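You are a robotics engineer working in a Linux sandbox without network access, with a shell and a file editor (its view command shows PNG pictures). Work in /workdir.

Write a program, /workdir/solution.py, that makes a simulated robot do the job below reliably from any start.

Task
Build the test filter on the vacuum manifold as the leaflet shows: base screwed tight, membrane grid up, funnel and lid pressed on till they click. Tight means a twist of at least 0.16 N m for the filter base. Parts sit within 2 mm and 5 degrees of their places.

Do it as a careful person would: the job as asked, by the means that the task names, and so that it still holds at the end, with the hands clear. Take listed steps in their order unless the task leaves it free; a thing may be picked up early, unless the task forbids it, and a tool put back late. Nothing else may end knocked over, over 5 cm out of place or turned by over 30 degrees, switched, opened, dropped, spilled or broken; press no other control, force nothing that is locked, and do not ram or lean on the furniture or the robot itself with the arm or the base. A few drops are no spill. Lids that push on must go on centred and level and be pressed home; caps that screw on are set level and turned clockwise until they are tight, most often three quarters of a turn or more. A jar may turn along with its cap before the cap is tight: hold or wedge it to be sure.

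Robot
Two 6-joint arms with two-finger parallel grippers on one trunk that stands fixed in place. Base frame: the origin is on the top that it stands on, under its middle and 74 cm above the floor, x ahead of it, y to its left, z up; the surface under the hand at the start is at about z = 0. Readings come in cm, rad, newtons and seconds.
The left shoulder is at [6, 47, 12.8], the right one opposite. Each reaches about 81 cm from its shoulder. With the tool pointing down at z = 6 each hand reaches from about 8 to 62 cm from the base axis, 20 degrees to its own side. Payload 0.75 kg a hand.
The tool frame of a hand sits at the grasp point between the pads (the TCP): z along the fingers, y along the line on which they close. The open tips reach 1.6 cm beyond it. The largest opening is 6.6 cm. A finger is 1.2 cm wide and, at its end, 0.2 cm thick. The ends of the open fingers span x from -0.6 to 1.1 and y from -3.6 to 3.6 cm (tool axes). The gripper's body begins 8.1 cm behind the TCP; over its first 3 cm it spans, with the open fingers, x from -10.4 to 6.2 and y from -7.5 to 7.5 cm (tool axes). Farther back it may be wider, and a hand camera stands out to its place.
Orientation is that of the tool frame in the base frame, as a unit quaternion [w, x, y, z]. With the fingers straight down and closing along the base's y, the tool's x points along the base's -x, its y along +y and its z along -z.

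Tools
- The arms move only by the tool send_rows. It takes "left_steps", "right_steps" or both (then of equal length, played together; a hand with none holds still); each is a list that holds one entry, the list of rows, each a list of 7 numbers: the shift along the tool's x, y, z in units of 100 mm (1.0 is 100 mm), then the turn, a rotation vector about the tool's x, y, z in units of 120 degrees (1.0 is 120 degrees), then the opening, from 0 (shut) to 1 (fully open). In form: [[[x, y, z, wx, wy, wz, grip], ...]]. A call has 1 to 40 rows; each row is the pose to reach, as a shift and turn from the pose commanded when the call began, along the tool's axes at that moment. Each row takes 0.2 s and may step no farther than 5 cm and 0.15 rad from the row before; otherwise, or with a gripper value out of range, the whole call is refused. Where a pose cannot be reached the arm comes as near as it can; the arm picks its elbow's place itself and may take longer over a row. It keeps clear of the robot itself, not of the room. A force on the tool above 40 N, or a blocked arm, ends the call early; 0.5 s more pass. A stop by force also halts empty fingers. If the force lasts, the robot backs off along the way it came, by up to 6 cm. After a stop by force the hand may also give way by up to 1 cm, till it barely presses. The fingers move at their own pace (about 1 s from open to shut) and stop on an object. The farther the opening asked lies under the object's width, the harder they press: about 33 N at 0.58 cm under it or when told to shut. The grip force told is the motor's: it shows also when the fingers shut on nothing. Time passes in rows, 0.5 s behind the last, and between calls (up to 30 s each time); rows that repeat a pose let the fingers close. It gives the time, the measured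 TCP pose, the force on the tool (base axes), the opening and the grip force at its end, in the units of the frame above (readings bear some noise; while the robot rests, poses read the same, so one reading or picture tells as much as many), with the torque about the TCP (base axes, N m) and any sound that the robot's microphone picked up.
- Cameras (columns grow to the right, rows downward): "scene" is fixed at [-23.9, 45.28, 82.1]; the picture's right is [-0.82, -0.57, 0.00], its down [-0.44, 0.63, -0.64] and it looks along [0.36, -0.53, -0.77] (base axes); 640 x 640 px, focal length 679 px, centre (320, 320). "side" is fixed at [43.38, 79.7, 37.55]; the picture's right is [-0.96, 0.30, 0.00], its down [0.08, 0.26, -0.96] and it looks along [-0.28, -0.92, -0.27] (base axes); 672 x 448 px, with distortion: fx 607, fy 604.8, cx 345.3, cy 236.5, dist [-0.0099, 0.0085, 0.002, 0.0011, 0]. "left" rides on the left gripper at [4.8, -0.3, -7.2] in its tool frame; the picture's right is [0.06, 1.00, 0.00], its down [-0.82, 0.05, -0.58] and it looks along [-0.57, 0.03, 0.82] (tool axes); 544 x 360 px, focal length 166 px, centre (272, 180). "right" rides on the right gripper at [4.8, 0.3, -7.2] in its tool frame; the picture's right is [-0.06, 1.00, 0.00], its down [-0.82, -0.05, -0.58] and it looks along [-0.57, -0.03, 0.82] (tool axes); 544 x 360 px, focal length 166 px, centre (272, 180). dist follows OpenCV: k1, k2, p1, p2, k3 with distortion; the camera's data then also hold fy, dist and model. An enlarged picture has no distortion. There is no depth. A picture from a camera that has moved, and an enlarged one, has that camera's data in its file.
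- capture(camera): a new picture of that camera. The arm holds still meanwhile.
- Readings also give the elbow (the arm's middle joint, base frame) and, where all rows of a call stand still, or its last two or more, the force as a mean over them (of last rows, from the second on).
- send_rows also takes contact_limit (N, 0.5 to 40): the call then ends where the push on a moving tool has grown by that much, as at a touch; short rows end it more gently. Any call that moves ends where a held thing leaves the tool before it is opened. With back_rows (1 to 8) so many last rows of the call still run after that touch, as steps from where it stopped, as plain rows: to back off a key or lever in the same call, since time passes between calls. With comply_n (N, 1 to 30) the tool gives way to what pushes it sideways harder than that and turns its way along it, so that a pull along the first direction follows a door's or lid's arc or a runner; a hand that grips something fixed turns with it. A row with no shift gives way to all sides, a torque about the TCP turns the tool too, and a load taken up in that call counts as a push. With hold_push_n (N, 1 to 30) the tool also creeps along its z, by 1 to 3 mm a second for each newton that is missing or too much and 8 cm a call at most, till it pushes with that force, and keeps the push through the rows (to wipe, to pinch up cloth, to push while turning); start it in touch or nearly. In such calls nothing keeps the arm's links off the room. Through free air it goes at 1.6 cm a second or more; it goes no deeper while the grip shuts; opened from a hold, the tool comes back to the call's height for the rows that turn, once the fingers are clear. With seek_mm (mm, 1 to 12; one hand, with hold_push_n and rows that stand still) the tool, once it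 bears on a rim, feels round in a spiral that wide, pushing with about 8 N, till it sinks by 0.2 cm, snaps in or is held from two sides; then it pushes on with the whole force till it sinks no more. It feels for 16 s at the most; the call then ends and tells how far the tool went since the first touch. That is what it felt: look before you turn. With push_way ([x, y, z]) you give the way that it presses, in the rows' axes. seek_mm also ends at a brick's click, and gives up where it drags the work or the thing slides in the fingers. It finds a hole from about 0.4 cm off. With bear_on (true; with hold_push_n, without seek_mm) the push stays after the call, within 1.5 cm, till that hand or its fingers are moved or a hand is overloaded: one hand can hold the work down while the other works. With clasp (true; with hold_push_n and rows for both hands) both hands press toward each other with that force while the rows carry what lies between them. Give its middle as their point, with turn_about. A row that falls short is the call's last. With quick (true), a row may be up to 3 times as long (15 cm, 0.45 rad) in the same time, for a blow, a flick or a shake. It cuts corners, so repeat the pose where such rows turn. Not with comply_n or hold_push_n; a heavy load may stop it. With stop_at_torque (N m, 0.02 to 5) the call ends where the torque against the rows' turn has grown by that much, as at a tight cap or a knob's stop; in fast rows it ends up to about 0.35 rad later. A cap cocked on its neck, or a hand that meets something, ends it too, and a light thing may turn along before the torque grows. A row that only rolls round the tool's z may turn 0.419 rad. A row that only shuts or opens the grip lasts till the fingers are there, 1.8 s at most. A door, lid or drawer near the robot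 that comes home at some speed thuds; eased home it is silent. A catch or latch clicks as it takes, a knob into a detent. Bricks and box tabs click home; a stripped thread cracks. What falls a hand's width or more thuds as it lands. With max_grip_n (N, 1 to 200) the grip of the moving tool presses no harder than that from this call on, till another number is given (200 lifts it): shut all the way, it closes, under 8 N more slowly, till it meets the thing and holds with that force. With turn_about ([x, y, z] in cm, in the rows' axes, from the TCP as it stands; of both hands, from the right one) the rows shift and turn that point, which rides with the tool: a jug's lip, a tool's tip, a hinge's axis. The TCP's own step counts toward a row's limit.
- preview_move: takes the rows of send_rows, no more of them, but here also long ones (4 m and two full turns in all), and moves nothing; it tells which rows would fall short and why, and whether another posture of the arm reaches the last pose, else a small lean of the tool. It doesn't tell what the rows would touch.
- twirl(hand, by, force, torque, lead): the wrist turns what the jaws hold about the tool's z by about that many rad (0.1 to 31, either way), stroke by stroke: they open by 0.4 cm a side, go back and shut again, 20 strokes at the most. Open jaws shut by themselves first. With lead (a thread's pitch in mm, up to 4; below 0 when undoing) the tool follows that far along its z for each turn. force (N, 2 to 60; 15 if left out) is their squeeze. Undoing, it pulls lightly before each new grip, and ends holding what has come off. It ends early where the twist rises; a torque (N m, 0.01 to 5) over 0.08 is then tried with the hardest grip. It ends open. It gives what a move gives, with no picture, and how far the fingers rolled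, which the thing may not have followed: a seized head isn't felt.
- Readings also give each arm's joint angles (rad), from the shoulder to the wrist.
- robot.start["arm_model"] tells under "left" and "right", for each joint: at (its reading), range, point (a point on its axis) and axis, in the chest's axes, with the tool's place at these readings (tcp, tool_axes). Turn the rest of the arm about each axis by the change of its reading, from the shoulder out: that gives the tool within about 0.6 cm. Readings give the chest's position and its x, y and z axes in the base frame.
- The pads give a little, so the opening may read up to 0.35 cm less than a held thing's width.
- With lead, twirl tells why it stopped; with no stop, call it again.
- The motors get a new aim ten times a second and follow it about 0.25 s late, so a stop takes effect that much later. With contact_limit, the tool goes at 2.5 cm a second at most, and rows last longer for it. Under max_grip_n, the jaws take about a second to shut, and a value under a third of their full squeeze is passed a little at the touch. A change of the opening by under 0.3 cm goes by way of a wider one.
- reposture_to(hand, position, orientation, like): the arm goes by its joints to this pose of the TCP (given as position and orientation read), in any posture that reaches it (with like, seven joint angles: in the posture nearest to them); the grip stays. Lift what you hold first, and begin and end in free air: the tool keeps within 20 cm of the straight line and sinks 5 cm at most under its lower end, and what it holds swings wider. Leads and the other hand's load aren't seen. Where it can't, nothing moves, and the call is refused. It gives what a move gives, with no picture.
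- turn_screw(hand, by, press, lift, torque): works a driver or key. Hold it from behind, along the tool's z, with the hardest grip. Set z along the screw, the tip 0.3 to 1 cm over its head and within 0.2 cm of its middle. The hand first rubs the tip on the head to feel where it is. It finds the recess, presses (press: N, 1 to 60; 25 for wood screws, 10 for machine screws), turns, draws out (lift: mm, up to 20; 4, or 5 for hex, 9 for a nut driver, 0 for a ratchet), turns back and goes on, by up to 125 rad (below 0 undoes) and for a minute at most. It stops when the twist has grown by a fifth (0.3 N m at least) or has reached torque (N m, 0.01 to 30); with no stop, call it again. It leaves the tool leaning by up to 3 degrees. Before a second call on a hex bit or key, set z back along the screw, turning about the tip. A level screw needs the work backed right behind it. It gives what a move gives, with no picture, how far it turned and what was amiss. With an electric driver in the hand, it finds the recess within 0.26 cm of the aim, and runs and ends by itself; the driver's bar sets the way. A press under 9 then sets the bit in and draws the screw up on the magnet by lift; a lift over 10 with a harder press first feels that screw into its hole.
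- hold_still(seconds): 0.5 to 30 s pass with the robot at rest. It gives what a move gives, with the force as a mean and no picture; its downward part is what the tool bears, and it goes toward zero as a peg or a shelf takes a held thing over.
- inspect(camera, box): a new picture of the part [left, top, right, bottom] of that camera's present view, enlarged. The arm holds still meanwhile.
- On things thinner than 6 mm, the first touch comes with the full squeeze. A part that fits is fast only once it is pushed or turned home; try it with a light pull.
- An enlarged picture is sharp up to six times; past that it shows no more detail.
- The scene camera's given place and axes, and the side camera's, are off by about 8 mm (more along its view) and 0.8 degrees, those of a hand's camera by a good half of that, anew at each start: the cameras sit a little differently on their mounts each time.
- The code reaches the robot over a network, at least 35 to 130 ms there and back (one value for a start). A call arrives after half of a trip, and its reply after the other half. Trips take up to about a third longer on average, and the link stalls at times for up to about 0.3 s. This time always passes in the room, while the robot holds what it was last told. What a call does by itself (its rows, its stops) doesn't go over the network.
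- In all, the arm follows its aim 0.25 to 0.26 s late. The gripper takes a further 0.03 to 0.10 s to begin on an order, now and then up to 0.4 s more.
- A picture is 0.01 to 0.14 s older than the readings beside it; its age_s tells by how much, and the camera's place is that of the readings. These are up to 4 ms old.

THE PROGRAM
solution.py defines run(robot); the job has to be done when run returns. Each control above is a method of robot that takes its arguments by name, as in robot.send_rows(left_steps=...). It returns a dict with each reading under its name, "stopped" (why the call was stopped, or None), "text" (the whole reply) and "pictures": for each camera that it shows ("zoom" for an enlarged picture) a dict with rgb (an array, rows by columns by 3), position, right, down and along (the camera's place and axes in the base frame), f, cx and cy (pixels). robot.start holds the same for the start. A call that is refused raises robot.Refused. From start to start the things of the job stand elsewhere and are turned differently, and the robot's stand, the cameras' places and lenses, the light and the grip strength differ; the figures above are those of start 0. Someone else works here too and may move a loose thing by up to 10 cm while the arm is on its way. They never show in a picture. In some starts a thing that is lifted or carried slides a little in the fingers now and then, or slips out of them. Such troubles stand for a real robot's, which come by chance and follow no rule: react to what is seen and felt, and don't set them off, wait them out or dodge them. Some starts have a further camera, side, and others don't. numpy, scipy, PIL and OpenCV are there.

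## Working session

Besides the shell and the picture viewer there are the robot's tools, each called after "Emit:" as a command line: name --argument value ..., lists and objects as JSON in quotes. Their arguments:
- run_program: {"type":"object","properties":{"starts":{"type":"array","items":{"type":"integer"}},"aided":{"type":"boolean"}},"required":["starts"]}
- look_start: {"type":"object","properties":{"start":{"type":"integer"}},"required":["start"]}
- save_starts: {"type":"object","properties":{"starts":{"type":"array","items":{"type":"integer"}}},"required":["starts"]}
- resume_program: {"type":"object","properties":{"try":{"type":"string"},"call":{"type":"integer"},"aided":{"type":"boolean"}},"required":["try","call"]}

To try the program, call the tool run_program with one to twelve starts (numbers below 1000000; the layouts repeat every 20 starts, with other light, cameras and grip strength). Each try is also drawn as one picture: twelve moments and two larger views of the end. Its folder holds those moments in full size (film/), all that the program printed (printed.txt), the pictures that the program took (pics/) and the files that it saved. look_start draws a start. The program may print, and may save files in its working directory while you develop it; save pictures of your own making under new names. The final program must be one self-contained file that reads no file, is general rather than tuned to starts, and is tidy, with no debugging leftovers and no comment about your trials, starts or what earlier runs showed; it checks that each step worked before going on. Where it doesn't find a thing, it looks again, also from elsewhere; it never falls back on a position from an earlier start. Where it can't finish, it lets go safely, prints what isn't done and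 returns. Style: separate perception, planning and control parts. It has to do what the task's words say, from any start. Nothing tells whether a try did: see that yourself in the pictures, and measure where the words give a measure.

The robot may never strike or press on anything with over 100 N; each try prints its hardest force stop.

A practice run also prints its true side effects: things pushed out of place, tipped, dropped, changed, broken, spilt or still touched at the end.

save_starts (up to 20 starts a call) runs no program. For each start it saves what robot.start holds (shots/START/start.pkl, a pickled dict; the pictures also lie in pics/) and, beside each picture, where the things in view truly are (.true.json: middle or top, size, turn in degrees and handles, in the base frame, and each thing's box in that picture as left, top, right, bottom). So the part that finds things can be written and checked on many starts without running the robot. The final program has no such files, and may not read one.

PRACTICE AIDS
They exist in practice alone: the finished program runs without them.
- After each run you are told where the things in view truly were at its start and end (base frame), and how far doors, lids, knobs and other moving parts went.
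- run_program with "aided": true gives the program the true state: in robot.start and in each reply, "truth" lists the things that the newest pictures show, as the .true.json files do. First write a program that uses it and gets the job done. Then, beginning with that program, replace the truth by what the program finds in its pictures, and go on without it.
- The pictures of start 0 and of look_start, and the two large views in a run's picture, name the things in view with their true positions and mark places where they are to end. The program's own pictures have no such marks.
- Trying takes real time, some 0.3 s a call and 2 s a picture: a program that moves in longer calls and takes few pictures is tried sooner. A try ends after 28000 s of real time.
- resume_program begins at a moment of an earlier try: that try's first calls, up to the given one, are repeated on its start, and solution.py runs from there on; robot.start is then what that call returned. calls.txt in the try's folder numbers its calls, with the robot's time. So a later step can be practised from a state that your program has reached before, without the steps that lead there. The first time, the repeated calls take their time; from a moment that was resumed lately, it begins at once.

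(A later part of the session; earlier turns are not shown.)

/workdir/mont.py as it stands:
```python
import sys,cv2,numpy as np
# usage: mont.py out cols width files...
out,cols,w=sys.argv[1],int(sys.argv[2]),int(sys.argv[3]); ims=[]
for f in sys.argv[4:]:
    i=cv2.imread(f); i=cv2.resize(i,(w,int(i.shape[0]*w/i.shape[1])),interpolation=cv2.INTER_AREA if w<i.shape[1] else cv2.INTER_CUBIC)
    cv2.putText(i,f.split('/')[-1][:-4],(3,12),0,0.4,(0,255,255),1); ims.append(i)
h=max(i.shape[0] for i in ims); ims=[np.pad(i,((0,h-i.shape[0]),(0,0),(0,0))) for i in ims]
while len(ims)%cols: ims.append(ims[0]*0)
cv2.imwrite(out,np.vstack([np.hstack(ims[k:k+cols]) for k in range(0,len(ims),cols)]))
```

```bash
cd /workdir; for s in 284 292 296 280; do echo == $s; grep -a "LAY\|STANCE" runs/046_start$s/log.txt | cut -c1-140; n=$(grep -an "neither arm" runs/046_start$s/log.txt | head -1 | cut -d: -f1); sed -n "$((n-22)),$((n))p" runs/046_start$s/log.txt | grep -a "!!!\|over \|_any\|preview" | cut -c1-150 | tail -14; done
```

```text
== 284
[73] STANCE left yaw -23 hold 0 (0,)
[137] STANCE left yaw 54 hold 50 (0,)
[221] LAY foot 14.5 [18.44 39.54  0.  ] bank -0.26
== 292
[56] STANCE left yaw -64 hold 0 (0,)
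[140] STANCE left yaw -155 hold 50 (0,)
[207] LAY foot 14.5 [17.28 37.89  0.  ] bank 0.26
== 296
[43] STANCE right yaw 28 hold 0 (0,)
[184] STANCE right yaw 138 hold 50 (-0.26,)
[260] LAY foot 14.9 [ 18.88 -39.51   0.  ] bank 0.26
== 280
[55] STANCE right yaw 66 hold 0 (0,)
[129] STANCE right yaw 152 hold 50 (0,)
[216] STANCE right yaw 85 hold 0 (0,)
[289] STANCE right yaw -10 hold 50 (0,)
[320] LAY pole 9.6 [ 4.82 -8.3   0.  ] bank -0.26sed: invalid option -- '2'
Usage: sed [OPTION]... {script-only-if-no-other-script} [input-file]...

  -n, --quiet, --silent
                 suppress automatic printing of pattern space
      --debug
                 annotate program execution
  -e script, --expression=script
                 add the script to the commands to be executed
  -f script-file, --file=script-file
                 add the contents of script-file to the commands to be executed
  --follow-symlinks
                 follow symlinks when processing in place
  -i[SUFFIX], --in-place[=SUFFIX]
                 edit files in place (makes backup if SUFFIX supplied)
  -l N, --line-length=N
                 specify the desired line-wrap length for the 'l' command
  --posix
                 disable all GNU extensions.
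  -E, -r, --regexp-extended
                 use extended regular expressions in the script
                 (for portability use POSIX -E).
  -s, --separate
                 consider files as separate rather than as a single,
                 continuous long stream.
      --sandbox
                 operate in sandbox mode (disable e/r/w commands).
  -u, --unbuffered
                 load minimal amounts of data from the input files and flush
                 the output buffers more often
  -z, --null-data
                 separate lines by NUL characters
      --help     display this help and exit
      --version  output version information and exit

If no -e, --expression, -f, or --file option is given, then the first
non-option argument is taken as the sed script to interpret.  All
remaining arguments are names of input files; if no input files are
specified, then the standard input is read.

GNU sed home page: <https://www.gnu.org/software/sed/>.
General help using GNU software: <https://www.gnu.org/gethelp/>.
sed: invalid option -- '2'
Usage: sed [OPTION]... {script-only-if-no-other-script} [input-file]...

  -n, --quiet, --silent
                 suppress automatic printing of pattern space
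      --debug
                 annotate program execution
  -e script, --expression=script
                 add the script to the commands to be executed
  -f script-file, --file=script-file
                 add the contents of script-file to the commands to be executed
  --follow-symlinks
                 follow symlinks when processing in place
  -i[SUFFIX], --in-place[=SUFFIX]
                 edit files in place (makes backup if SUFFIX supplied)
  -l N, --line-length=N
                 specify the desired line-wrap length for the 'l' command
  --posix
                 disable all GNU extensions.
  -E, -r, --regexp-extended
                 use extended regular expressions in the script
                 (for portability use POSIX -E).
  -s, --separate
                 consider files as separate rather than as a single,
                 continuous long stream.
      --sandbox
                 operate in sandbox mode (disable e/r/w commands).
  -u, --unbuffered
                 load minimal amounts of data from the input files and flush
                 the output buffers more often
  -z, --null-data
                 separate lines by NUL characters
      --help     display this help and exit
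      --version  output version information and exit

If no -e, --expression, -f, or --file option is given, then the first
non-option argument is taken as the sed script to interpret.  All
remaining arguments are names of input files; if no input files are
specified, then the standard input is read.

GNU sed home page: <https://www.gnu.org/software/sed/>.
General help using GNU software: <https://www.gnu.org/gethelp/>.
sed: invalid option -- '2'
Usage: sed [OPTION]... {script-only-if-no-other-script} [input-file]...

  -n, --quiet, --silent
                 suppress automatic printing of pattern space
      --debug
                 annotate program execution
  -e script, --expression=script
                 add the script to the commands to be executed
  -f script-file, --file=script-file
                 add the contents of script-file to the commands to be executed
  --follow-symlinks
                 follow symlinks when processing in place
  -i[SUFFIX], --in-place[=SUFFIX]
                 edit files in place (makes backup if SUFFIX supplied)
  -l N, --line-length=N
                 specify the desired line-wrap length for the 'l' command
  --posix
                 disable all GNU extensions.
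  -E, -r, --regexp-extended
                 use extended regular expressions in the script
                 (for portability use POSIX -E).
  -s, --separate
                 consider files as separate rather than as a single,
                 continuous long stream.
      --sandbox
                 operate in sandbox mode (disable e/r/w commands).
  -u, --unbuffered
                 load minimal amounts of data from the input files and flush
                 the output buffers more often
  -z, --null-data
                 separate lines by NUL characters
      --help     display this help and exit
      --version  output version information and exit

If no -e, --expression, -f, or --file option is given, then the first
non-option argument is taken as the sed script to interpret.  All
remaining arguments are names of input files; if no input files are
specified, then the standard input is read.

GNU sed home page: <https://www.gnu.org/software/sed/>.
General help using GNU software: <https://www.gnu.org/gethelp/>.
sed: invalid option -- '2'
Usage: sed [OPTION]... {script-only-if-no-other-script} [input-file]...

  -n, --quiet, --silent
                 suppress automatic printing of pattern space
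      --debug
                 annotate program execution
  -e script, --expression=script
                 add the script to the commands to be executed
  -f script-file, --file=script-file
                 add the contents of script-file to the commands to be executed
  --follow-symlinks
                 follow symlinks when processing in place
  -i[SUFFIX], --in-place[=SUFFIX]
                 edit files in place (makes backup if SUFFIX supplied)
  -l N, --line-length=N
                 specify the desired line-wrap length for the 'l' command
  --posix
                 disable all GNU extensions.
  -E, -r, --regexp-extended
                 use extended regular expressions in the script
                 (for portability use POSIX -E).
  -s, --separate
                 consider files as separate rather than as a single,
                 continuous long stream.
      --sandbox
                 operate in sandbox mode (disable e/r/w commands).
  -u, --unbuffered
                 load minimal amounts of data from the input files and flush
                 the output buffers more often
  -z, --null-data
                 separate lines by NUL characters
      --help     display this help and exit
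      --version  output version information and exit

If no -e, --expression, -f, or --file option is given, then the first
non-option argument is taken as the sed script to interpret.  All
remaining arguments are names of input files; if no input files are
specified, then the standard input is read.

GNU sed home page: <https://www.gnu.org/software/sed/>.
General help using GNU software: <https://www.gnu.org/gethelp/>.
```

```bash
cd /workdir; L=""; for s in 284 292 296 280; do L="$L $(ls runs/046_start$s/pics/*_scene.png | sort -t/ -k4 -n | tail -1)"; done; for s in 284 292 296 280; do L="$L $(ls runs/046_start$s/pics/*_left.png runs/046_start$s/pics/*_right.png | sort -t/ -k4 -n | tail -1)"; done; python3 mont.py tmp/m.png 4 400 $L
```

```text
(no output)
```

View /workdir/tmp/m.png

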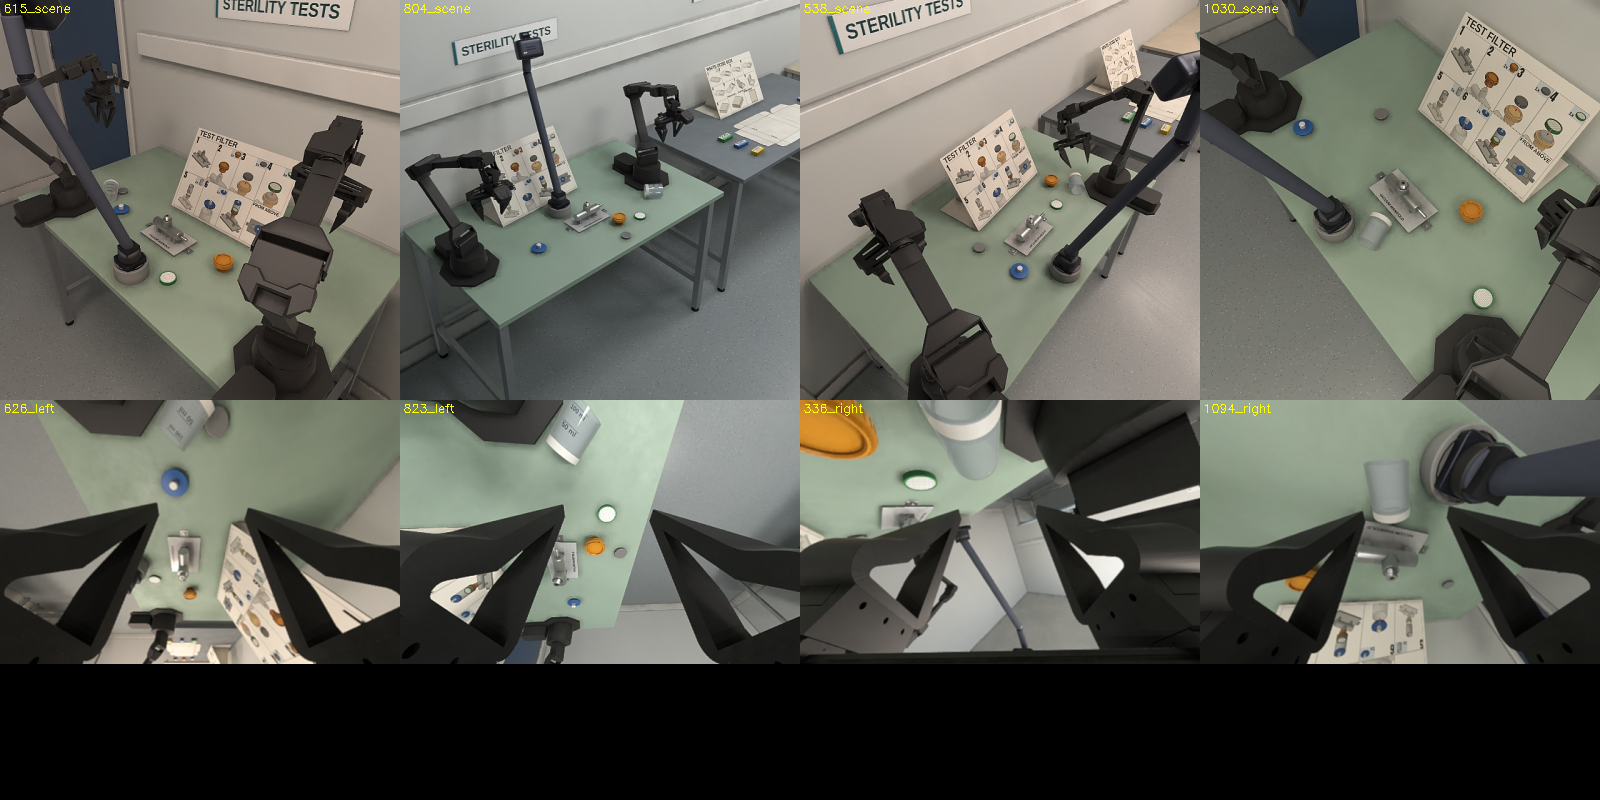

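```bash
cd /workdir; for s in 284 292 296 280; do echo == $s; n=$(grep -an "LAY" runs/046_start$s/log.txt | tail -1 | cut -d: -f1); tail -n +$((n-1)) runs/046_start$s/log.txt | grep -a "!!!\|over \|_any\|preview\|seen" | sed 's/the arm would meet the robot.s body/BODY/' | cut -c1-135 | head -24; done
```

```text
== 284
[221] over left [19.62 43.1   2.89] yaw -106 lean 50 4 calls
[252]    f080_funnel_any sup 0.38 n 99 mid [19.64 40.38  2.88] tilt 91 T[18.8, 39.8] z-0.6 tilt90 yaw141.0
[254]    f082_funnel_any sup 0.38 n 100 mid [19.54 40.54  2.86] tilt 91 T[18.8, 39.8] z-0.6 tilt90 yaw141.0
[254] seen scene False 9 {'base': [19.5, -18.7], 'lid': [16.7, 29.0], 'disc': [23.5, 39.9], 'ring': [5.7, -10.2], 'funnel': [19.8, 43.0
[255] over left [19.84 42.95  6.38] None 0 calls
[257] preview hort: row 10, 11 (row 10: BODY; short by 2.3 cm
[258] preview hort: row 10, 11 (row 10: BODY; short by 2.8 cm
[259] preview hort: row 10, 11 (row 10: BODY; short by 1.6 cm
[260] preview hort: row 8, 9 (row 8: BODY; short by 2.7 cm an
[261] preview hort: row 9, 10 (row 9: BODY; short by 2.7 cm a
[262] preview hort: row 8, 9 (row 8: BODY; short by 3.1 cm an
[263] preview hort: row 9, 10 (row 9: BODY; short by 3.5 cm a
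[264] preview hort: row 8, 9 (row 8: BODY; short by 1.8 cm an
[265] preview hort: row 9, 10 (row 9: BODY; short by 1.8 cm a
[266] preview hort: row 9, 10 (row 9: BODY; short by 2.9 cm a
[267] preview hort: row 9, 10 (row 9: BODY; short by 3.8 cm a
[268] preview hort: row 9, 10 (row 9: BODY; short by 1.9 cm a
[268] over left [19.84 42.95  6.38] None 12 calls
[275]    f088_funnel_any sup 0.38 n 99 mid [19.55 40.54  2.86] tilt 91 T[18.8, 39.8] z-0.6 tilt90 yaw141.0
[277]    f090_funnel_any sup 0.38 n 99 mid [19.6  40.28  2.93] tilt 91 T[18.8, 39.8] z-0.6 tilt90 yaw141.0
[277] seen scene False 9 {'base': [19.5, -18.7], 'lid': [16.7, 29.0], 'disc': [23.5, 39.9], 'ring': [5.7, -10.2]}
[284]    f096_funnel_any sup 0.40 n 103 mid [19.63 40.36  2.88] tilt 91 T[18.8, 39.8] z-0.6 tilt90 yaw141.0
[286]    f098_funnel_any sup 0.39 n 102 mid [19.6  40.31  2.92] tilt 91 T[18.8, 39.8] z-0.6 tilt90 yaw141.0
[286] seen scene False 9 {'base': [19.1, -19.0], 'lid': [16.7, 29.0], 'disc': [23.5, 39.9], 'ring': [5.7, -10.2]}
== 292
[207] over left [14.21 35.74  2.89] yaw 36 lean 50 3 calls
[277]    f079_funnel_any sup 0.23 n 42 mid [ 45.72 -41.32   2.92] tilt 90 T[17.9, 38.8] z-0.3 tilt90 yaw-36.0
[279]    f081_funnel_any sup 0.23 n 42 mid [ 45.65 -44.     2.86] tilt 90 T[17.9, 38.8] z-0.3 tilt90 yaw-36.0
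[281]    f083_funnel_any sup 0.23 n 42 mid [ 45.7  -34.88   2.84] tilt 90 T[17.9, 38.8] z-0.3 tilt90 yaw-36.0
[283]    f085_funnel_any sup 0.23 n 43 mid [ 45.68 -41.79   2.87] tilt 91 T[17.9, 38.8] z-0.3 tilt90 yaw-36.0
[285]    f087_funnel_any sup 0.21 n 38 mid [45.89  2.98  2.81] tilt 90 T[17.9, 38.8] z-0.3 tilt90 yaw-36.0
[287]    f089_funnel_any sup 0.22 n 40 mid [45.92  1.76  2.82] tilt 91 T[17.9, 38.8] z-0.3 tilt90 yaw-36.0
[287] seen scene False 17 {'base': [24.6, 12.7], 'lid': [14.5, -21.1], 'disc': [31.6, 9.8], 'ring': [26.0, 23.9], 'funnel': [14.8, 34.7
[288] over left [14.79 34.74  6.45] None 0 calls
[290] preview hort: row 8, 9 (row 8: BODY; short by 0.3 cm an
[292] over left [14.79 34.74  6.45] yaw 36 lean 50 3 calls
[298]    f094_funnel_any sup 0.88 n 132 mid [17.75 37.98  3.47] tilt 92 T[17.9, 38.8] z-0.3 tilt90 yaw-36.0
[298] seen left True 6 {'base': [24.6, 12.7], 'lid': [14.5, -21.1], 'disc': [31.6, 9.8], 'ring': [25.8, 22.4], 'funnel': [15.7, 34.9]}
[299] preview hort: row 2, 3 (row 2: BODY; short by 4.9 cm an
[301] preview hort: row 7, 8, 9 (row 7: BODY; short by 1.1 cm
[302] preview hort: row 8, 9 (row 8: BODY; short by 5.0 cm an
[303] preview hort: row 7, 8, 9 (row 7: BODY; short by 1.5 cm
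[304] preview hort: row 10, 11, 12 (row 10: BODY; short by 0.
[305] preview hort: row 6, 7, 8 (row 6: BODY; short by 0.8 cm
[306] preview hort: row 11, 12 (row 11: BODY; short by 4.8 cm
[307] preview hort: row 7, 8 (row 7: BODY; short by 4.7 cm an
[308] preview hort: row 10, 11, 12 (row 10: BODY; short by 1.
[309] preview hort: row 6, 7, 8 (row 6: BODY; short by 1.5 cm
[310] preview hort: row 8, 9 (row 8: BODY; short by 3.8 cm an
== 296
[260] over right [ 20.85 -42.7    2.89] yaw 121 lean 50 4 calls
[291]    f099_funnel_any sup 0.71 n 188 mid [ 17.3  -36.89   2.72] tilt 88 T[17.6, -37.9] z-0.7 tilt90 yaw-137.0
[291] seen scene True 7 {'base': [26.4, -32.6], 'ring': [18.2, -24.1], 'lid': [11.4, 9.5], 'disc': [27.5, 11.1], 'funnel': [19.8, -39.7
[292] over right [ 19.82 -39.67   2.62] None 0 calls
[294] preview short: row 10, 11 (row 10: BODY; short by 5.3 c
[295] preview short: row 9, 10, 11 (row 9: BODY; short by 0.8
[296] preview short: row 9, 10, 11 (row 9: BODY; short by 1.2
[297] preview short: row 8, 9, 10 (row 8: BODY; short by 1.3 
[298] preview short: row 9, 10, 11 (row 9: BODY; short by 0.7
[299] preview short: row 8, 9, 10 (row 8: BODY; short by 0.4 
[300] preview short: row 7, 8, 9 (row 7: BODY; short by 1.6 c
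[301] preview short: row 9, 10, 11 (row 9: BODY; short by 1.5
[302] preview short: row 10, 11 (row 10: BODY; short by 5.1 c
[303] preview short: row 9, 10, 11 (row 9: BODY; short by 1.0
[304] preview short: row 9, 10, 11 (row 9: BODY; short by 1.7
[306] over right [ 19.82 -39.67   2.62] yaw 133 lean 140 13 calls
[310]    f102_funnel_any sup 0.30 n 62 mid [ 18.12 -37.49   3.4 ] tilt 88 T[17.6, -37.9] z-0.7 tilt90 yaw-137.0
[312]    f104_funnel_any sup 0.37 n 45 mid [ 16.76 -36.76   2.67] tilt 91 T[17.6, -37.9] z-0.7 tilt90 yaw-137.0
[312] seen right False 6 {'base': [26.4, -32.6], 'ring': [18.2, -24.1], 'lid': [11.4, 9.5], 'disc': [27.5, 11.1], 'funnel': [19.8, -39.
[319]    f110_funnel_any sup 0.71 n 188 mid [ 17.32 -36.93   2.68] tilt 88 T[17.6, -37.9] z-0.7 tilt90 yaw-137.0
[319] seen scene True 7 {'base': [26.4, -32.6], 'ring': [18.2, -24.1], 'lid': [11.4, 9.5], 'disc': [27.5, 11.1], 'funnel': [19.9, -39.7
[320] over right [ 19.85 -39.7    2.58] None 0 calls
[322] preview short: row 7, 8, 9 (row 7: BODY; short by 0.3 c
[323] preview short: row 8, 9 (row 8: BODY; short by 3.0 cm a
== 280
[320] over right [ 8.36 -7.04  2.89] yaw 192 lean 50 4 calls
[372]    f110_funnel_any sup 0.51 n 94 mid [ 4.83 -8.95  3.47] tilt 88 T[6.1, -8.6] z-1.2 tilt90 yaw-65.0
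[372] seen scene False 8 {'base': [27.3, -19.9], 'ring': [14.7, -37.7], 'lid': [8.6, 32.3], 'disc': [30.5, 22.8], 'funnel': [8.4, -6.9]
[373] over right [ 8.41 -6.87  2.58] None 0 calls
[374] over left [ 8.41 -6.87  2.58] None 0 calls
[376] preview short: row 13, 14 (row 13: BODY; short by 2.3 c
[377] preview short: row 12, 13 (row 12: BODY; short by 1.2 c
[378] preview short: row 12 (row 12: BODY; short by 0.6 cm an
[379] preview short: row 11, 12 (row 11: BODY; short by 1.7 c
[380] preview short: row 13 (row 13: BODY; short by 0.4 cm an
[381] preview short: row 12, 13 (row 12: BODY; short by 1.2 c
[381] over right [ 8.41 -6.87  2.58] None 6 calls
[383] preview hort: row 12, 13 (row 12: BODY; short by 2.2 cm
[384] preview hort: row 12, 13 (row 12: BODY; short by 2.3 cm
[384] over left [ 8.41 -6.87  2.58] None 2 calls
[392]    f117_funnel_any sup 0.53 n 97 mid [ 4.82 -8.97  3.5 ] tilt 88 T[6.1, -8.6] z-1.2 tilt90 yaw-65.0
[392] seen scene False 8 {'base': [27.3, -19.9], 'ring': [14.7, -37.7], 'lid': [8.6, 32.3], 'disc': [30.2, 22.4]}
[400]    f124_funnel_any sup 0.45 n 82 mid [ 4.83 -8.91  3.41] tilt 87 T[6.1, -8.6] z-1.2 tilt90 yaw-65.0
[400] seen scene False 8 {'base': [27.3, -19.9], 'ring': [14.7, -37.7], 'lid': [8.6, 32.3], 'disc': [30.2, 22.4]}
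[405] seen left False 3 {'base': [27.3, -19.9], 'ring': [14.7, -37.7], 'lid': [10.2, 32.7], 'disc': [30.2, 22.4]}
[413] seen right False 4 {'base': [28.0, -17.8], 'ring': [15.7, -35.4], 'lid': [10.2, 32.7], 'disc': [30.2, 22.4]}
[420] seen left False 3 {'base': [28.0, -17.8], 'ring': [15.7, -35.4], 'lid': [10.2, 32.7], 'disc': [31.3, 22.8]}
[428] seen right False 4 {'base': [28.3, -18.7], 'ring': [15.7, -35.4], 'lid': [10.2, 32.7], 'disc': [31.3, 22.8]}
[436] seen left False 4 {'base': [28.1, -18.6], 'ring': [15.7, -35.4], 'lid': [10.8, 32.7], 'disc': [31.3, 22.8]}
```

```bash
cd /workdir && cat mk.sh && ls src tmp/src_v2 && diff -r tmp/src_v2 src | grep -v pycache
```

```text
#!/bin/bash
cd /workdir; cat src/[a-y]_*.py > core.py; cat core.py "$@" > solution.py; python3 -m py_compile solution.py
src:
a_base.py
b_shapes.py
c_view.py
d_fit.py
e_plan.py
f_arm.py
g_job.py

tmp/src_v2:
a_base.py
b_shapes.py
c_view.py
d_fit.py
e_plan.py
f_arm.py
g_job.py
diff -r tmp/src_v2/e_plan.py src/e_plan.py
9a10
> BANK = 0.26                             # how far the tool may be turned about the axis of a part that lies
141,143c142,144
< def tool_pose(pose, yaw, hold):
<     """The tool's pose, as near to a heading as can be, that has this hold on a round part at that pose."""
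<     ahead = np.cross(turn(UP * yaw)[:, 1], pose[:3, 2])
---
> def tool_pose(pose, yaw, hold, bank=0.0):
>     """The tool's pose that has this hold on a round part at that pose, as near to a heading and a bank as can be."""
>     ahead = np.cross(turn(UP * yaw) @ (0, np.cos(bank), np.sin(bank)), pose[:3, 2])
159c160
<     """(heading, hold) for the tool on a part at that pose, the best first: clear of all else, upright, untried."""
---
>     """Stances (heading, hold, bank) on a part at that pose, the best first: clear of all else, upright, untried."""
160a162
>     banks = (0, BANK, -BANK) if abs(pose[2, 2]) < 0.3 else (0,)
164,165c166,167
<         for hold in holds:
<             tool = tool_pose(pose, ahead + roll, hold)
---
>         for hold, bank in product(holds, banks):
>             tool = tool_pose(pose, ahead + roll, hold, bank)
170c172
<                 choices.append((cost + 2 * alike, ahead + roll, hold))
---
>                 choices.append((cost + 2 * alike + 8 * abs(bank), ahead + roll, hold, bank))
diff -r tmp/src_v2/g_job.py src/g_job.py
161c161
<             if arm is not keep and aside(arm.pose, arm.home) > 4:
---
>             if arm is not keep and np.linalg.norm(offset(arm.pose, arm.home)[:3]) > 4:
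179c179
<     def grasp(self, arm, part, pose, yaw, hold):
---
>     def grasp(self, arm, part, pose, *stance):
184c184
<             return tool_pose(pose, yaw, hold)
---
>             return tool_pose(pose, *stance)
186c186
<         goal = tool_pose(pose, yaw, hold)
---
>         goal = tool_pose(pose, *stance)
```

```bash
cd /workdir && ./mk.sh && wc solution.py && awk 'length>120' solution.py | wc -l && mkdir -p /tmp/sm && cd /tmp/sm && python3 -c "import runpy; runpy.run_path('/workdir/solution.py'); print('ok')" && cd /workdir && cp solution.py tmp/final_v3.py && mkdir -p tmp/src_v3 && cp src/*.py tmp/src_v3/ && cat src/a_base.py src/b_shapes.py src/c_view.py
```

```text
 1573  9172 74878 solution.py
0
ok
"""Builds the test filter on the vacuum manifold.

The parts are found in the scene camera, then measured, held and guided with the hand
cameras: the outlines of the known shapes are fitted to enlarged pictures, so that the held
part and its seat are both known in the frame of the fingers, whatever the arm's own errors.

Lengths are in cm and angles in rad. A pose is a 4 x 4 matrix.
"""
import re
from dataclasses import dataclass, replace
from itertools import product

import cv2
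import numpy as np
from scipy.ndimage import gaussian_filter1d, maximum_filter
from scipy.spatial.transform import Rotation

# ======================================================================================
# Geometry
# ======================================================================================

UP = np.array([0.0, 0.0, 1.0])
FINGERS_DOWN = np.diag([-1.0, 1.0, -1.0])


def make_pose(position=(0, 0, 0), rotation=np.eye(3)):
    pose = np.eye(4)
    pose[:3, :3], pose[:3, 3] = rotation, position
    return pose


def inverse(pose):
    return make_pose(-pose[:3, :3].T @ pose[:3, 3], pose[:3, :3].T)


def apply(pose, points):
    return np.asarray(points) @ pose[:3, :3].T + pose[:3, 3]


def turn(vector):
    return Rotation.from_rotvec(vector).as_matrix()


def turn_vector(rotation):
    return Rotation.from_matrix(rotation).as_rotvec()


def turn_between(a, b):
    """The smallest rotation vector that takes the unit vector a to b."""
    normal = np.cross(a, b)
    size = np.linalg.norm(normal)
    return normal * np.arctan2(size, a @ b) / max(size, 1e-12)


def offset(start, end):
    """The shift and the rotation vector from one pose to another."""
    return np.r_[end[:3, 3] - start[:3, 3], turn_vector(end[:3, :3] @ start[:3, :3].T)]


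def upright(position, yaw=0.0):
    return make_pose(position, turn(UP * yaw))


def pointing_down(position, yaw):
    return make_pose(position, turn(UP * yaw) @ FINGERS_DOWN)


def levelled(pose, height):
    """Where a thing stands upright on the bench that seems to lean, as seen by a hand at that height.

    An arm misreads its tilt, so all that it sees is turned about the hand.
    """
    return upright((pose[:3, 3] + pose[:3, 2] * (height - pose[2, 3])) * (1, 1, 0), yaw_of(pose))


def yaw_of(pose):
    """The heading of a thing that stands upright or of a tool that points down."""
    return np.arctan2(-pose[0, 1], pose[1, 1])


def aside(pose, other):
    """How far apart two poses are, seen from above."""
    return np.hypot(*(pose[:2, 3] - other[:2, 3]))


def tilt_of(pose):
    """How far a thing is tipped from upright."""
    return np.arccos(np.clip(pose[2, 2], -1, 1))


def lean(pose):
    """How far the tool leans from pointing down."""
    return np.pi - tilt_of(pose)


def ramp(values, low, high):
    """0 at low, 1 at high, and level beyond both."""
    return np.clip((values - low) / (high - low), 0.0, 1.0)


# ======================================================================================
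# The things of the job
# ======================================================================================


@dataclass(frozen=True)
class Rim:
    """A circular edge of a round part, and how it shows in a picture."""
    radius: float
    height: float
    side: str          # the stretch that shows: "near", "far", or all of it from "under" the part
    channel: str       # the colour channel that steps across it
    inside: int        # +1 where that channel is higher inside the circle, else -1
    outline: bool = False


@dataclass(frozen=True)
class Part:
    name: str
    colour: str
    radius: float
    band: tuple        # the heights between which the part is that wide
    height: float
    grip: tuple        # its width where it is gripped, and the height of the fingertips there
    seat: float        # the height of its foot above the bench, once it is in place
    entry: float       # how far it sinks to there from where it first can touch
    lead: float        # how much of that way it is led, before it is let go or pushed
    rims: tuple        # what shows of it from above
    drums: tuple = ()  # its shape from any side, as cylinders: radius, from, to, colour channel
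    marks: tuple = ()  # rims that tell its ends apart from the side or from below
    lies: tuple = ()   # the tilts, in degrees, at which it comes to rest when it has fallen over


BASE = Part("filter base", "orange", 2.88, (2.1, 3.2), 3.6, (5.7, 1.05), 7.5, 1.45, 0.45, (
    Rim(2.91, 3.15, "far", "orange", 1, True), Rim(2.9, 2.14, "near", "orange", 1, True),
    Rim(2.46, 3.57, "far", "orange", 1, True), Rim(2.44, 3.6, "near", "light", 1),
    Rim(2.125, 3.43, "far", "light", -1)),
    ((1.8, 0.0, 2.14, "orange"), (2.9, 2.14, 3.15, "orange"), (2.46, 3.15, 3.57, "orange")),
    (Rim(0.95, 0.0, "under", "light", 1),), (65, 180))
DISC = Part("support disc", "steel", 2.1, (0.1, 0.9), 1.0, (4.2, 0.48), 10.72, 0.4, 0.25, (
    Rim(2.09, 0.9, "far", "dull", 1, True), Rim(2.09, 0.9, "near", "plain", 1, True)))
RING = Part("membrane ring", "green", 2.44, (0.0, 1.0), 1.0, (4.9, 0.3), 11.1, 0.65, 0.45, (
    Rim(2.425, 1.0, "far", "green", 1, True), Rim(2.425, 0.0, "near", "green", 1, True),
    Rim(2.13, 1.0, "near", "green", -1), Rim(2.13, 0.88, "far", "light", 1)))
FUNNEL = Part("filter funnel", "clear", 2.87, (0.0, 7.5), 7.5, (5.7, 4.4), 10.7, 1.4, 0.45, (
    Rim(2.89, 7.45, "far", "cool", 1, True), Rim(2.875, 1.3, "near", "cool", 1, True),
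    Rim(2.16, 1.5, "far", "light", -1), Rim(2.555, 1.8, "far", "light", 1)),
    ((2.87, 0.0, 1.3, "grey"), (2.88, 1.3, 7.45, "cool")), (Rim(2.875, 1.3, "near", "cool", 1),), (90, 180))
LID = Part("vented lid", "blue", 2.95, (0.7, 1.05), 2.6, (1.8, 1.55), 17.55, 0.7, 0.3, (
    Rim(2.9, 1.0, "far", "blue", 1, True), Rim(2.9, 0.7, "near", "blue", 1, True),
    Rim(0.9, 2.45, "far", "blue", -1), Rim(0.9, 1.1, "near", "blue", -1)))
PARTS = (BASE, DISC, RING, FUNNEL, LID)
CAPPED = replace(LID, grip=(FUNNEL.grip[0], FUNNEL.seat + FUNNEL.grip[1] - LID.seat))   # held by the funnel under it

PLATE = np.array([8.44, 4.96, 0.8])     # the manifold's plate: half length, half width, top
NIPPLE = 9.0                            # the top of its nipple
TAB = np.array([10.75, 1.2, 0.2])       # the lugs at its ends
EASEL = np.array([9.65, 21.0, 26.5])    # the leaflet's easel: half depth, half width, top


# One finger in the tool frame, with y counted from its pad: the corners of its tip's outline
# as the hand camera sees it, and its whole body.
FINGERTIP = np.array([(1.24, 0.86, -0.9), (0.62, 0.14, 1.6), (0.62, 0, 1.6), (-0.38, 0, 1.6), (-0.78, 0, -0.9)])
FINGER = np.vstack([FINGERTIP, [(2.25, 1.9, -4.5), (-1.75, 0, -4.5), (1.95, 0, -4.5), (-1.75, 1.9, -4.5)]])

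OPENING = 6.6                           # of the open fingers
TIP = 1.6                               # how far they reach beyond the TCP


def stack_top(built):
    return built[-1].seat + built[-1].height if built else NIPPLE


# ======================================================================================
# Perception: pictures and colours
# ======================================================================================


def log_colours(rgb):
    """Per pixel: log(red / green), log(blue / green) and log(green)."""
    logs = np.log(cv2.GaussianBlur(rgb.astype(np.float32), (0, 0), 0.7) + 4.0)
    return np.dstack([logs[..., 0] - logs[..., 1], logs[..., 2] - logs[..., 1], logs[..., 1]])


def bench_colour(rgb):
    """The pale green of the bench in a picture; other colours are judged against it."""
    colours = log_colours(rgb).reshape(-1, 3)
    red, blue, light = colours.T
    usable = (abs(red - blue) < 0.3) & (light > 3.9) & (red + blue > -0.45)
    greenest = np.percentile((red + blue)[usable], 4)
    return np.median(colours[usable & (red + blue < greenest + 0.06)], axis=0)


def camera_pose(picture):
    axes = np.column_stack([picture["right"], picture["down"], picture["along"]])
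    return make_pose(picture["position"], Rotation.from_matrix(axes).as_matrix())


def zoom_box(pixels, size):
    """The smallest box of the picture's own shape that holds these pixels."""
    low, high = np.clip([pixels.min(0), pixels.max(0)], 0, size)
    half = size * max(*((high - low) / size), 1 / 6) / 2
    middle = np.clip((low + high) / 2, half, size - half)
    return [int(round(edge)) for edge in (*(middle - half), *(middle + half))]


class View:
    """A picture, the pose of its camera, and the colour maps drawn from it."""

    def __init__(self, picture, bench, camera=None):
        self.rgb = picture["rgb"]
        self.camera = camera_pose(picture) if camera is None else camera
        self.focal = picture["f"]
        self.centre = np.array([picture["cx"], picture["cy"]]) - 0.5
        self.size = np.array(self.rgb.shape[1::-1])
        red, blue, light = np.moveaxis(log_colours(self.rgb) - bench.astype(np.float32), 2, 0)
        grey, warm = red + blue, red - blue
        bench_pixels = (abs(grey) < 0.05) & (abs(warm) < 0.1) & (light > -0.8)
        if bench_pixels.mean() > 0.05:
            light = light - np.median(light[bench_pixels])
        lit = ramp(light, -1.05, -0.8)
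        # Edge channels, scaled so that a clean edge is a step of about 1. Of several, any may show the edge.
        greyness, warmth = np.clip(grey, -0.1, 0.3) / 0.2, np.clip(warm, 0.05, 0.8) / 0.6
        self.channels = {
            "light": [np.exp(light) / 0.3], "dark": [np.clip(-light, 0.2, 1.4) / 0.8],
            "grey": [greyness], "cool": [np.clip(-warm, -0.025, 0.14) / 0.07],
            "green": [np.clip(-red, -0.1, 0.45) / 0.3], "orange": [warmth],
            "blue": [np.clip(-warm, 0, 0.9) / 0.7], "plain": [greyness, -warmth],
            "dull": [greyness, -warmth, -np.clip(light, -1, 0.3) / 0.5]}
        # Classes, from 0 to 1.
        self.classes = {
            "bench": ramp(abs(grey), 0.1, 0.05) * ramp(abs(warm), 0.2, 0.12) * ramp(light, -1.4, -1.1),
            "orange": ramp(warm, 0.25, 0.45), "blue": ramp(red, -0.05, -0.15) * ramp(blue, 0.2, 0.35),
            "green": ramp(grey, -0.12, -0.3), "lit": lit,
            "steel": ramp(grey, 0.1, 0.16) * ramp(abs(warm), 0.13, 0.08) * lit,
            "clear": ramp(grey, 0.04, 0.08) * ramp(grey, 0.24, 0.18) * ramp(warm, 0.02, -0.02)
            * ramp(warm, -0.2, -0.14) * lit,
            "paper": ramp(grey, 0.1, 0.15) * ramp(warm, 0.05, 0.1) * ramp(warm, 0.35, 0.25) * lit}

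    def project(self, points):
        local = apply(inverse(self.camera), points)
        return self.centre + self.focal * local[..., :2] / np.maximum(local[..., 2:], 1e-3)

    def lift(self, pixel, height):
        """The point at that height which a pixel shows."""
        ray = self.camera[:3, :3] @ np.r_[(pixel - self.centre) / self.focal, 1.0]
        return self.camera[:3, 3] + ray * (height - self.camera[2, 3]) / ray[2]

    def shows(self, pixels, margin=0):
        return np.all((pixels >= margin) & (pixels <= self.size - 1 - margin), axis=-1)

    @staticmethod
    def sample(image, pixels, outside=0.0):
        flat = np.clip(pixels, -1e4, 1e4).reshape(-1, 2).astype(np.float32)
        padded = np.pad(flat, ((0, -len(flat) % 1024), (0, 0))).reshape(-1, 1024, 2)
        values = cv2.remap(image.astype(np.float32), padded, None, cv2.INTER_LINEAR, borderValue=outside)
        return values.ravel()[:len(flat)].reshape(pixels.shape[:-1])

    def share(self, name, points, outside=0.0):
        """How far each of these points of the room shows the named class."""
        return self.sample(self.classes[name], self.project(points), outside)


# ======================================================================================
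# Perception: searching the bench
# ======================================================================================


def grid(low, high, step):
    xs, ys = (np.arange(a, b + 1e-6, step) for a, b in zip(low, high))
    return np.stack([*np.meshgrid(xs, ys, indexing="ij"), np.zeros((len(xs), len(ys)))], axis=-1)


def silhouette(part, spots, eye, grow):
    """Points along the outline that the part has from the eye at each spot, grown outward."""
    toward = eye - spots
    heading = np.arctan2(toward[..., 1], toward[..., 0])[..., None]
    reach = np.linalg.norm(toward[..., :2], axis=-1, keepdims=True)
    near = np.arccos(np.minimum(part.radius / np.maximum(reach, 1e-3), 1.0))
    around = np.linspace(-np.pi, np.pi, 20, endpoint=False) + 0 * heading
    heights = np.where(abs(around) < near, *part.band)
    if part is FUNNEL:
        flank = np.tile(np.linspace(*part.band, 6)[1:-1], 2) + 0 * heading
        around = np.concatenate([around, near * np.repeat([-1, 1], 4)], axis=-1)
        heights = np.concatenate([heights, flank], axis=-1)
    radius = part.radius + grow
    offsets = [radius * np.cos(heading + around), radius * np.sin(heading + around), heights]
    return spots[..., None, :] + np.stack(offsets, axis=-1)


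def rate_spots(view, part, spots):
    """How much each spot looks like the part's place: its colour within, the bench around."""
    eye = view.camera[:3, 3]
    inset = {RING: 0.2, FUNNEL: 0.5}.get(part, 0.35)
    edge = view.share(part.colour, silhouette(part, spots, eye, -inset))
    around = view.share("bench", silhouette(part, spots, eye, 0.55))
    core = silhouette(part, spots, eye, -1.1)
    filling = 1 - view.share("bench", core) if part is RING else view.share(part.colour, core)
    return (edge * around).mean(-1) * (0.3 + 0.7 * edge.mean(-1)) * filling.mean(-1)


def search_part(view, part, spots, free, floor):
    """The free spots of a grid where the part may be, the likeliest first."""
    scores = np.zeros(free.shape)
    scores[free] = rate_spots(view, part, spots[free])
    found = (scores == maximum_filter(scores, 13)) & (scores > floor)
    return spots[found][np.argsort(-scores[found])]


def rectangle(half_length, half_width, height, count):
    along, across = np.linspace(-1, 1, 2 * count), np.linspace(-1, 1, count)
    points = [(half_length * a, half_width * s, height) for a in along for s in (-1, 1)]
    return np.array(points + [(half_length * s, half_width * a, height) for a in across for s in (-1, 1)])


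def search_shape(score, low, high, yaws, step):
    """The best (score, pose) of an upright shape over a region: a coarse pass, then a fine one."""
    for _ in range(2):
        spots = grid(low, high, step)
        scores = np.array([score(lambda points: spots[..., None, :] + points @ turn(UP * yaw).T)
                           for yaw in yaws])
        k, i, j = np.unravel_index(scores.argmax(), scores.shape)
        best = scores.max(), upright(spots[i, j], yaws[k])
        low, high = spots[i, j, :2] - 1.5 * step, spots[i, j, :2] + 1.5 * step
        yaws, step = yaws[k] + np.linspace(-1, 1, 9) * (yaws[1] - yaws[0]), step / 4
    return best


def search_manifold(view):
    inner = rectangle(PLATE[0] - 0.7, PLATE[1] - 0.7, PLATE[2], 6)
    outer = rectangle(PLATE[0] + 0.9, PLATE[1] + 0.9, PLATE[2] / 2, 6)

    def score(placed):
        steel = view.share("steel", placed(inner))
        return (steel * view.share("bench", placed(outer))).mean(-1) * steel.mean(-1)
    return search_shape(score, (6, -20), (32, 20), np.radians(np.arange(0, 180, 6)), 0.8)[1]


def search_easel(views):
    """The easel's pose; its x axis points from the foot of the leaflet toward its back."""
    def face(rises, sides):
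        return np.array([(EASEL[0] * (1.9 * r - 1), EASEL[1] * s, EASEL[2] * r) for r in rises for s in sides])
    inner = face((0.04, 0.3, 0.6, 0.93), np.linspace(-0.95, 0.95, 7))
    before = np.array([(-EASEL[0] - 1.2, EASEL[1] * s, 0) for s in np.linspace(-1, 1, 9)])
    outer = np.vstack([before, face((0.02, 0.1, 0.5, 0.9), (-1.07, 1.07)), face([1.08], np.linspace(-1, 1, 5))])

    def leaflet(points):        # what an arm hides counts neither for it nor against it
        return sum(view.share("paper", points) - view.share("bench", points) for view in views).mean(-1)

    def score(placed):
        return leaflet(placed(inner)) - leaflet(placed(outer))
    yaws = np.radians(np.arange(-30, 31, 5))
    return max(search_shape(score, (25, -40), (65, 40), yaws, 1.5),
               search_shape(score, (-45, -40), (-5, 40), yaws + np.pi, 1.5), key=lambda found: found[0])[1]
```

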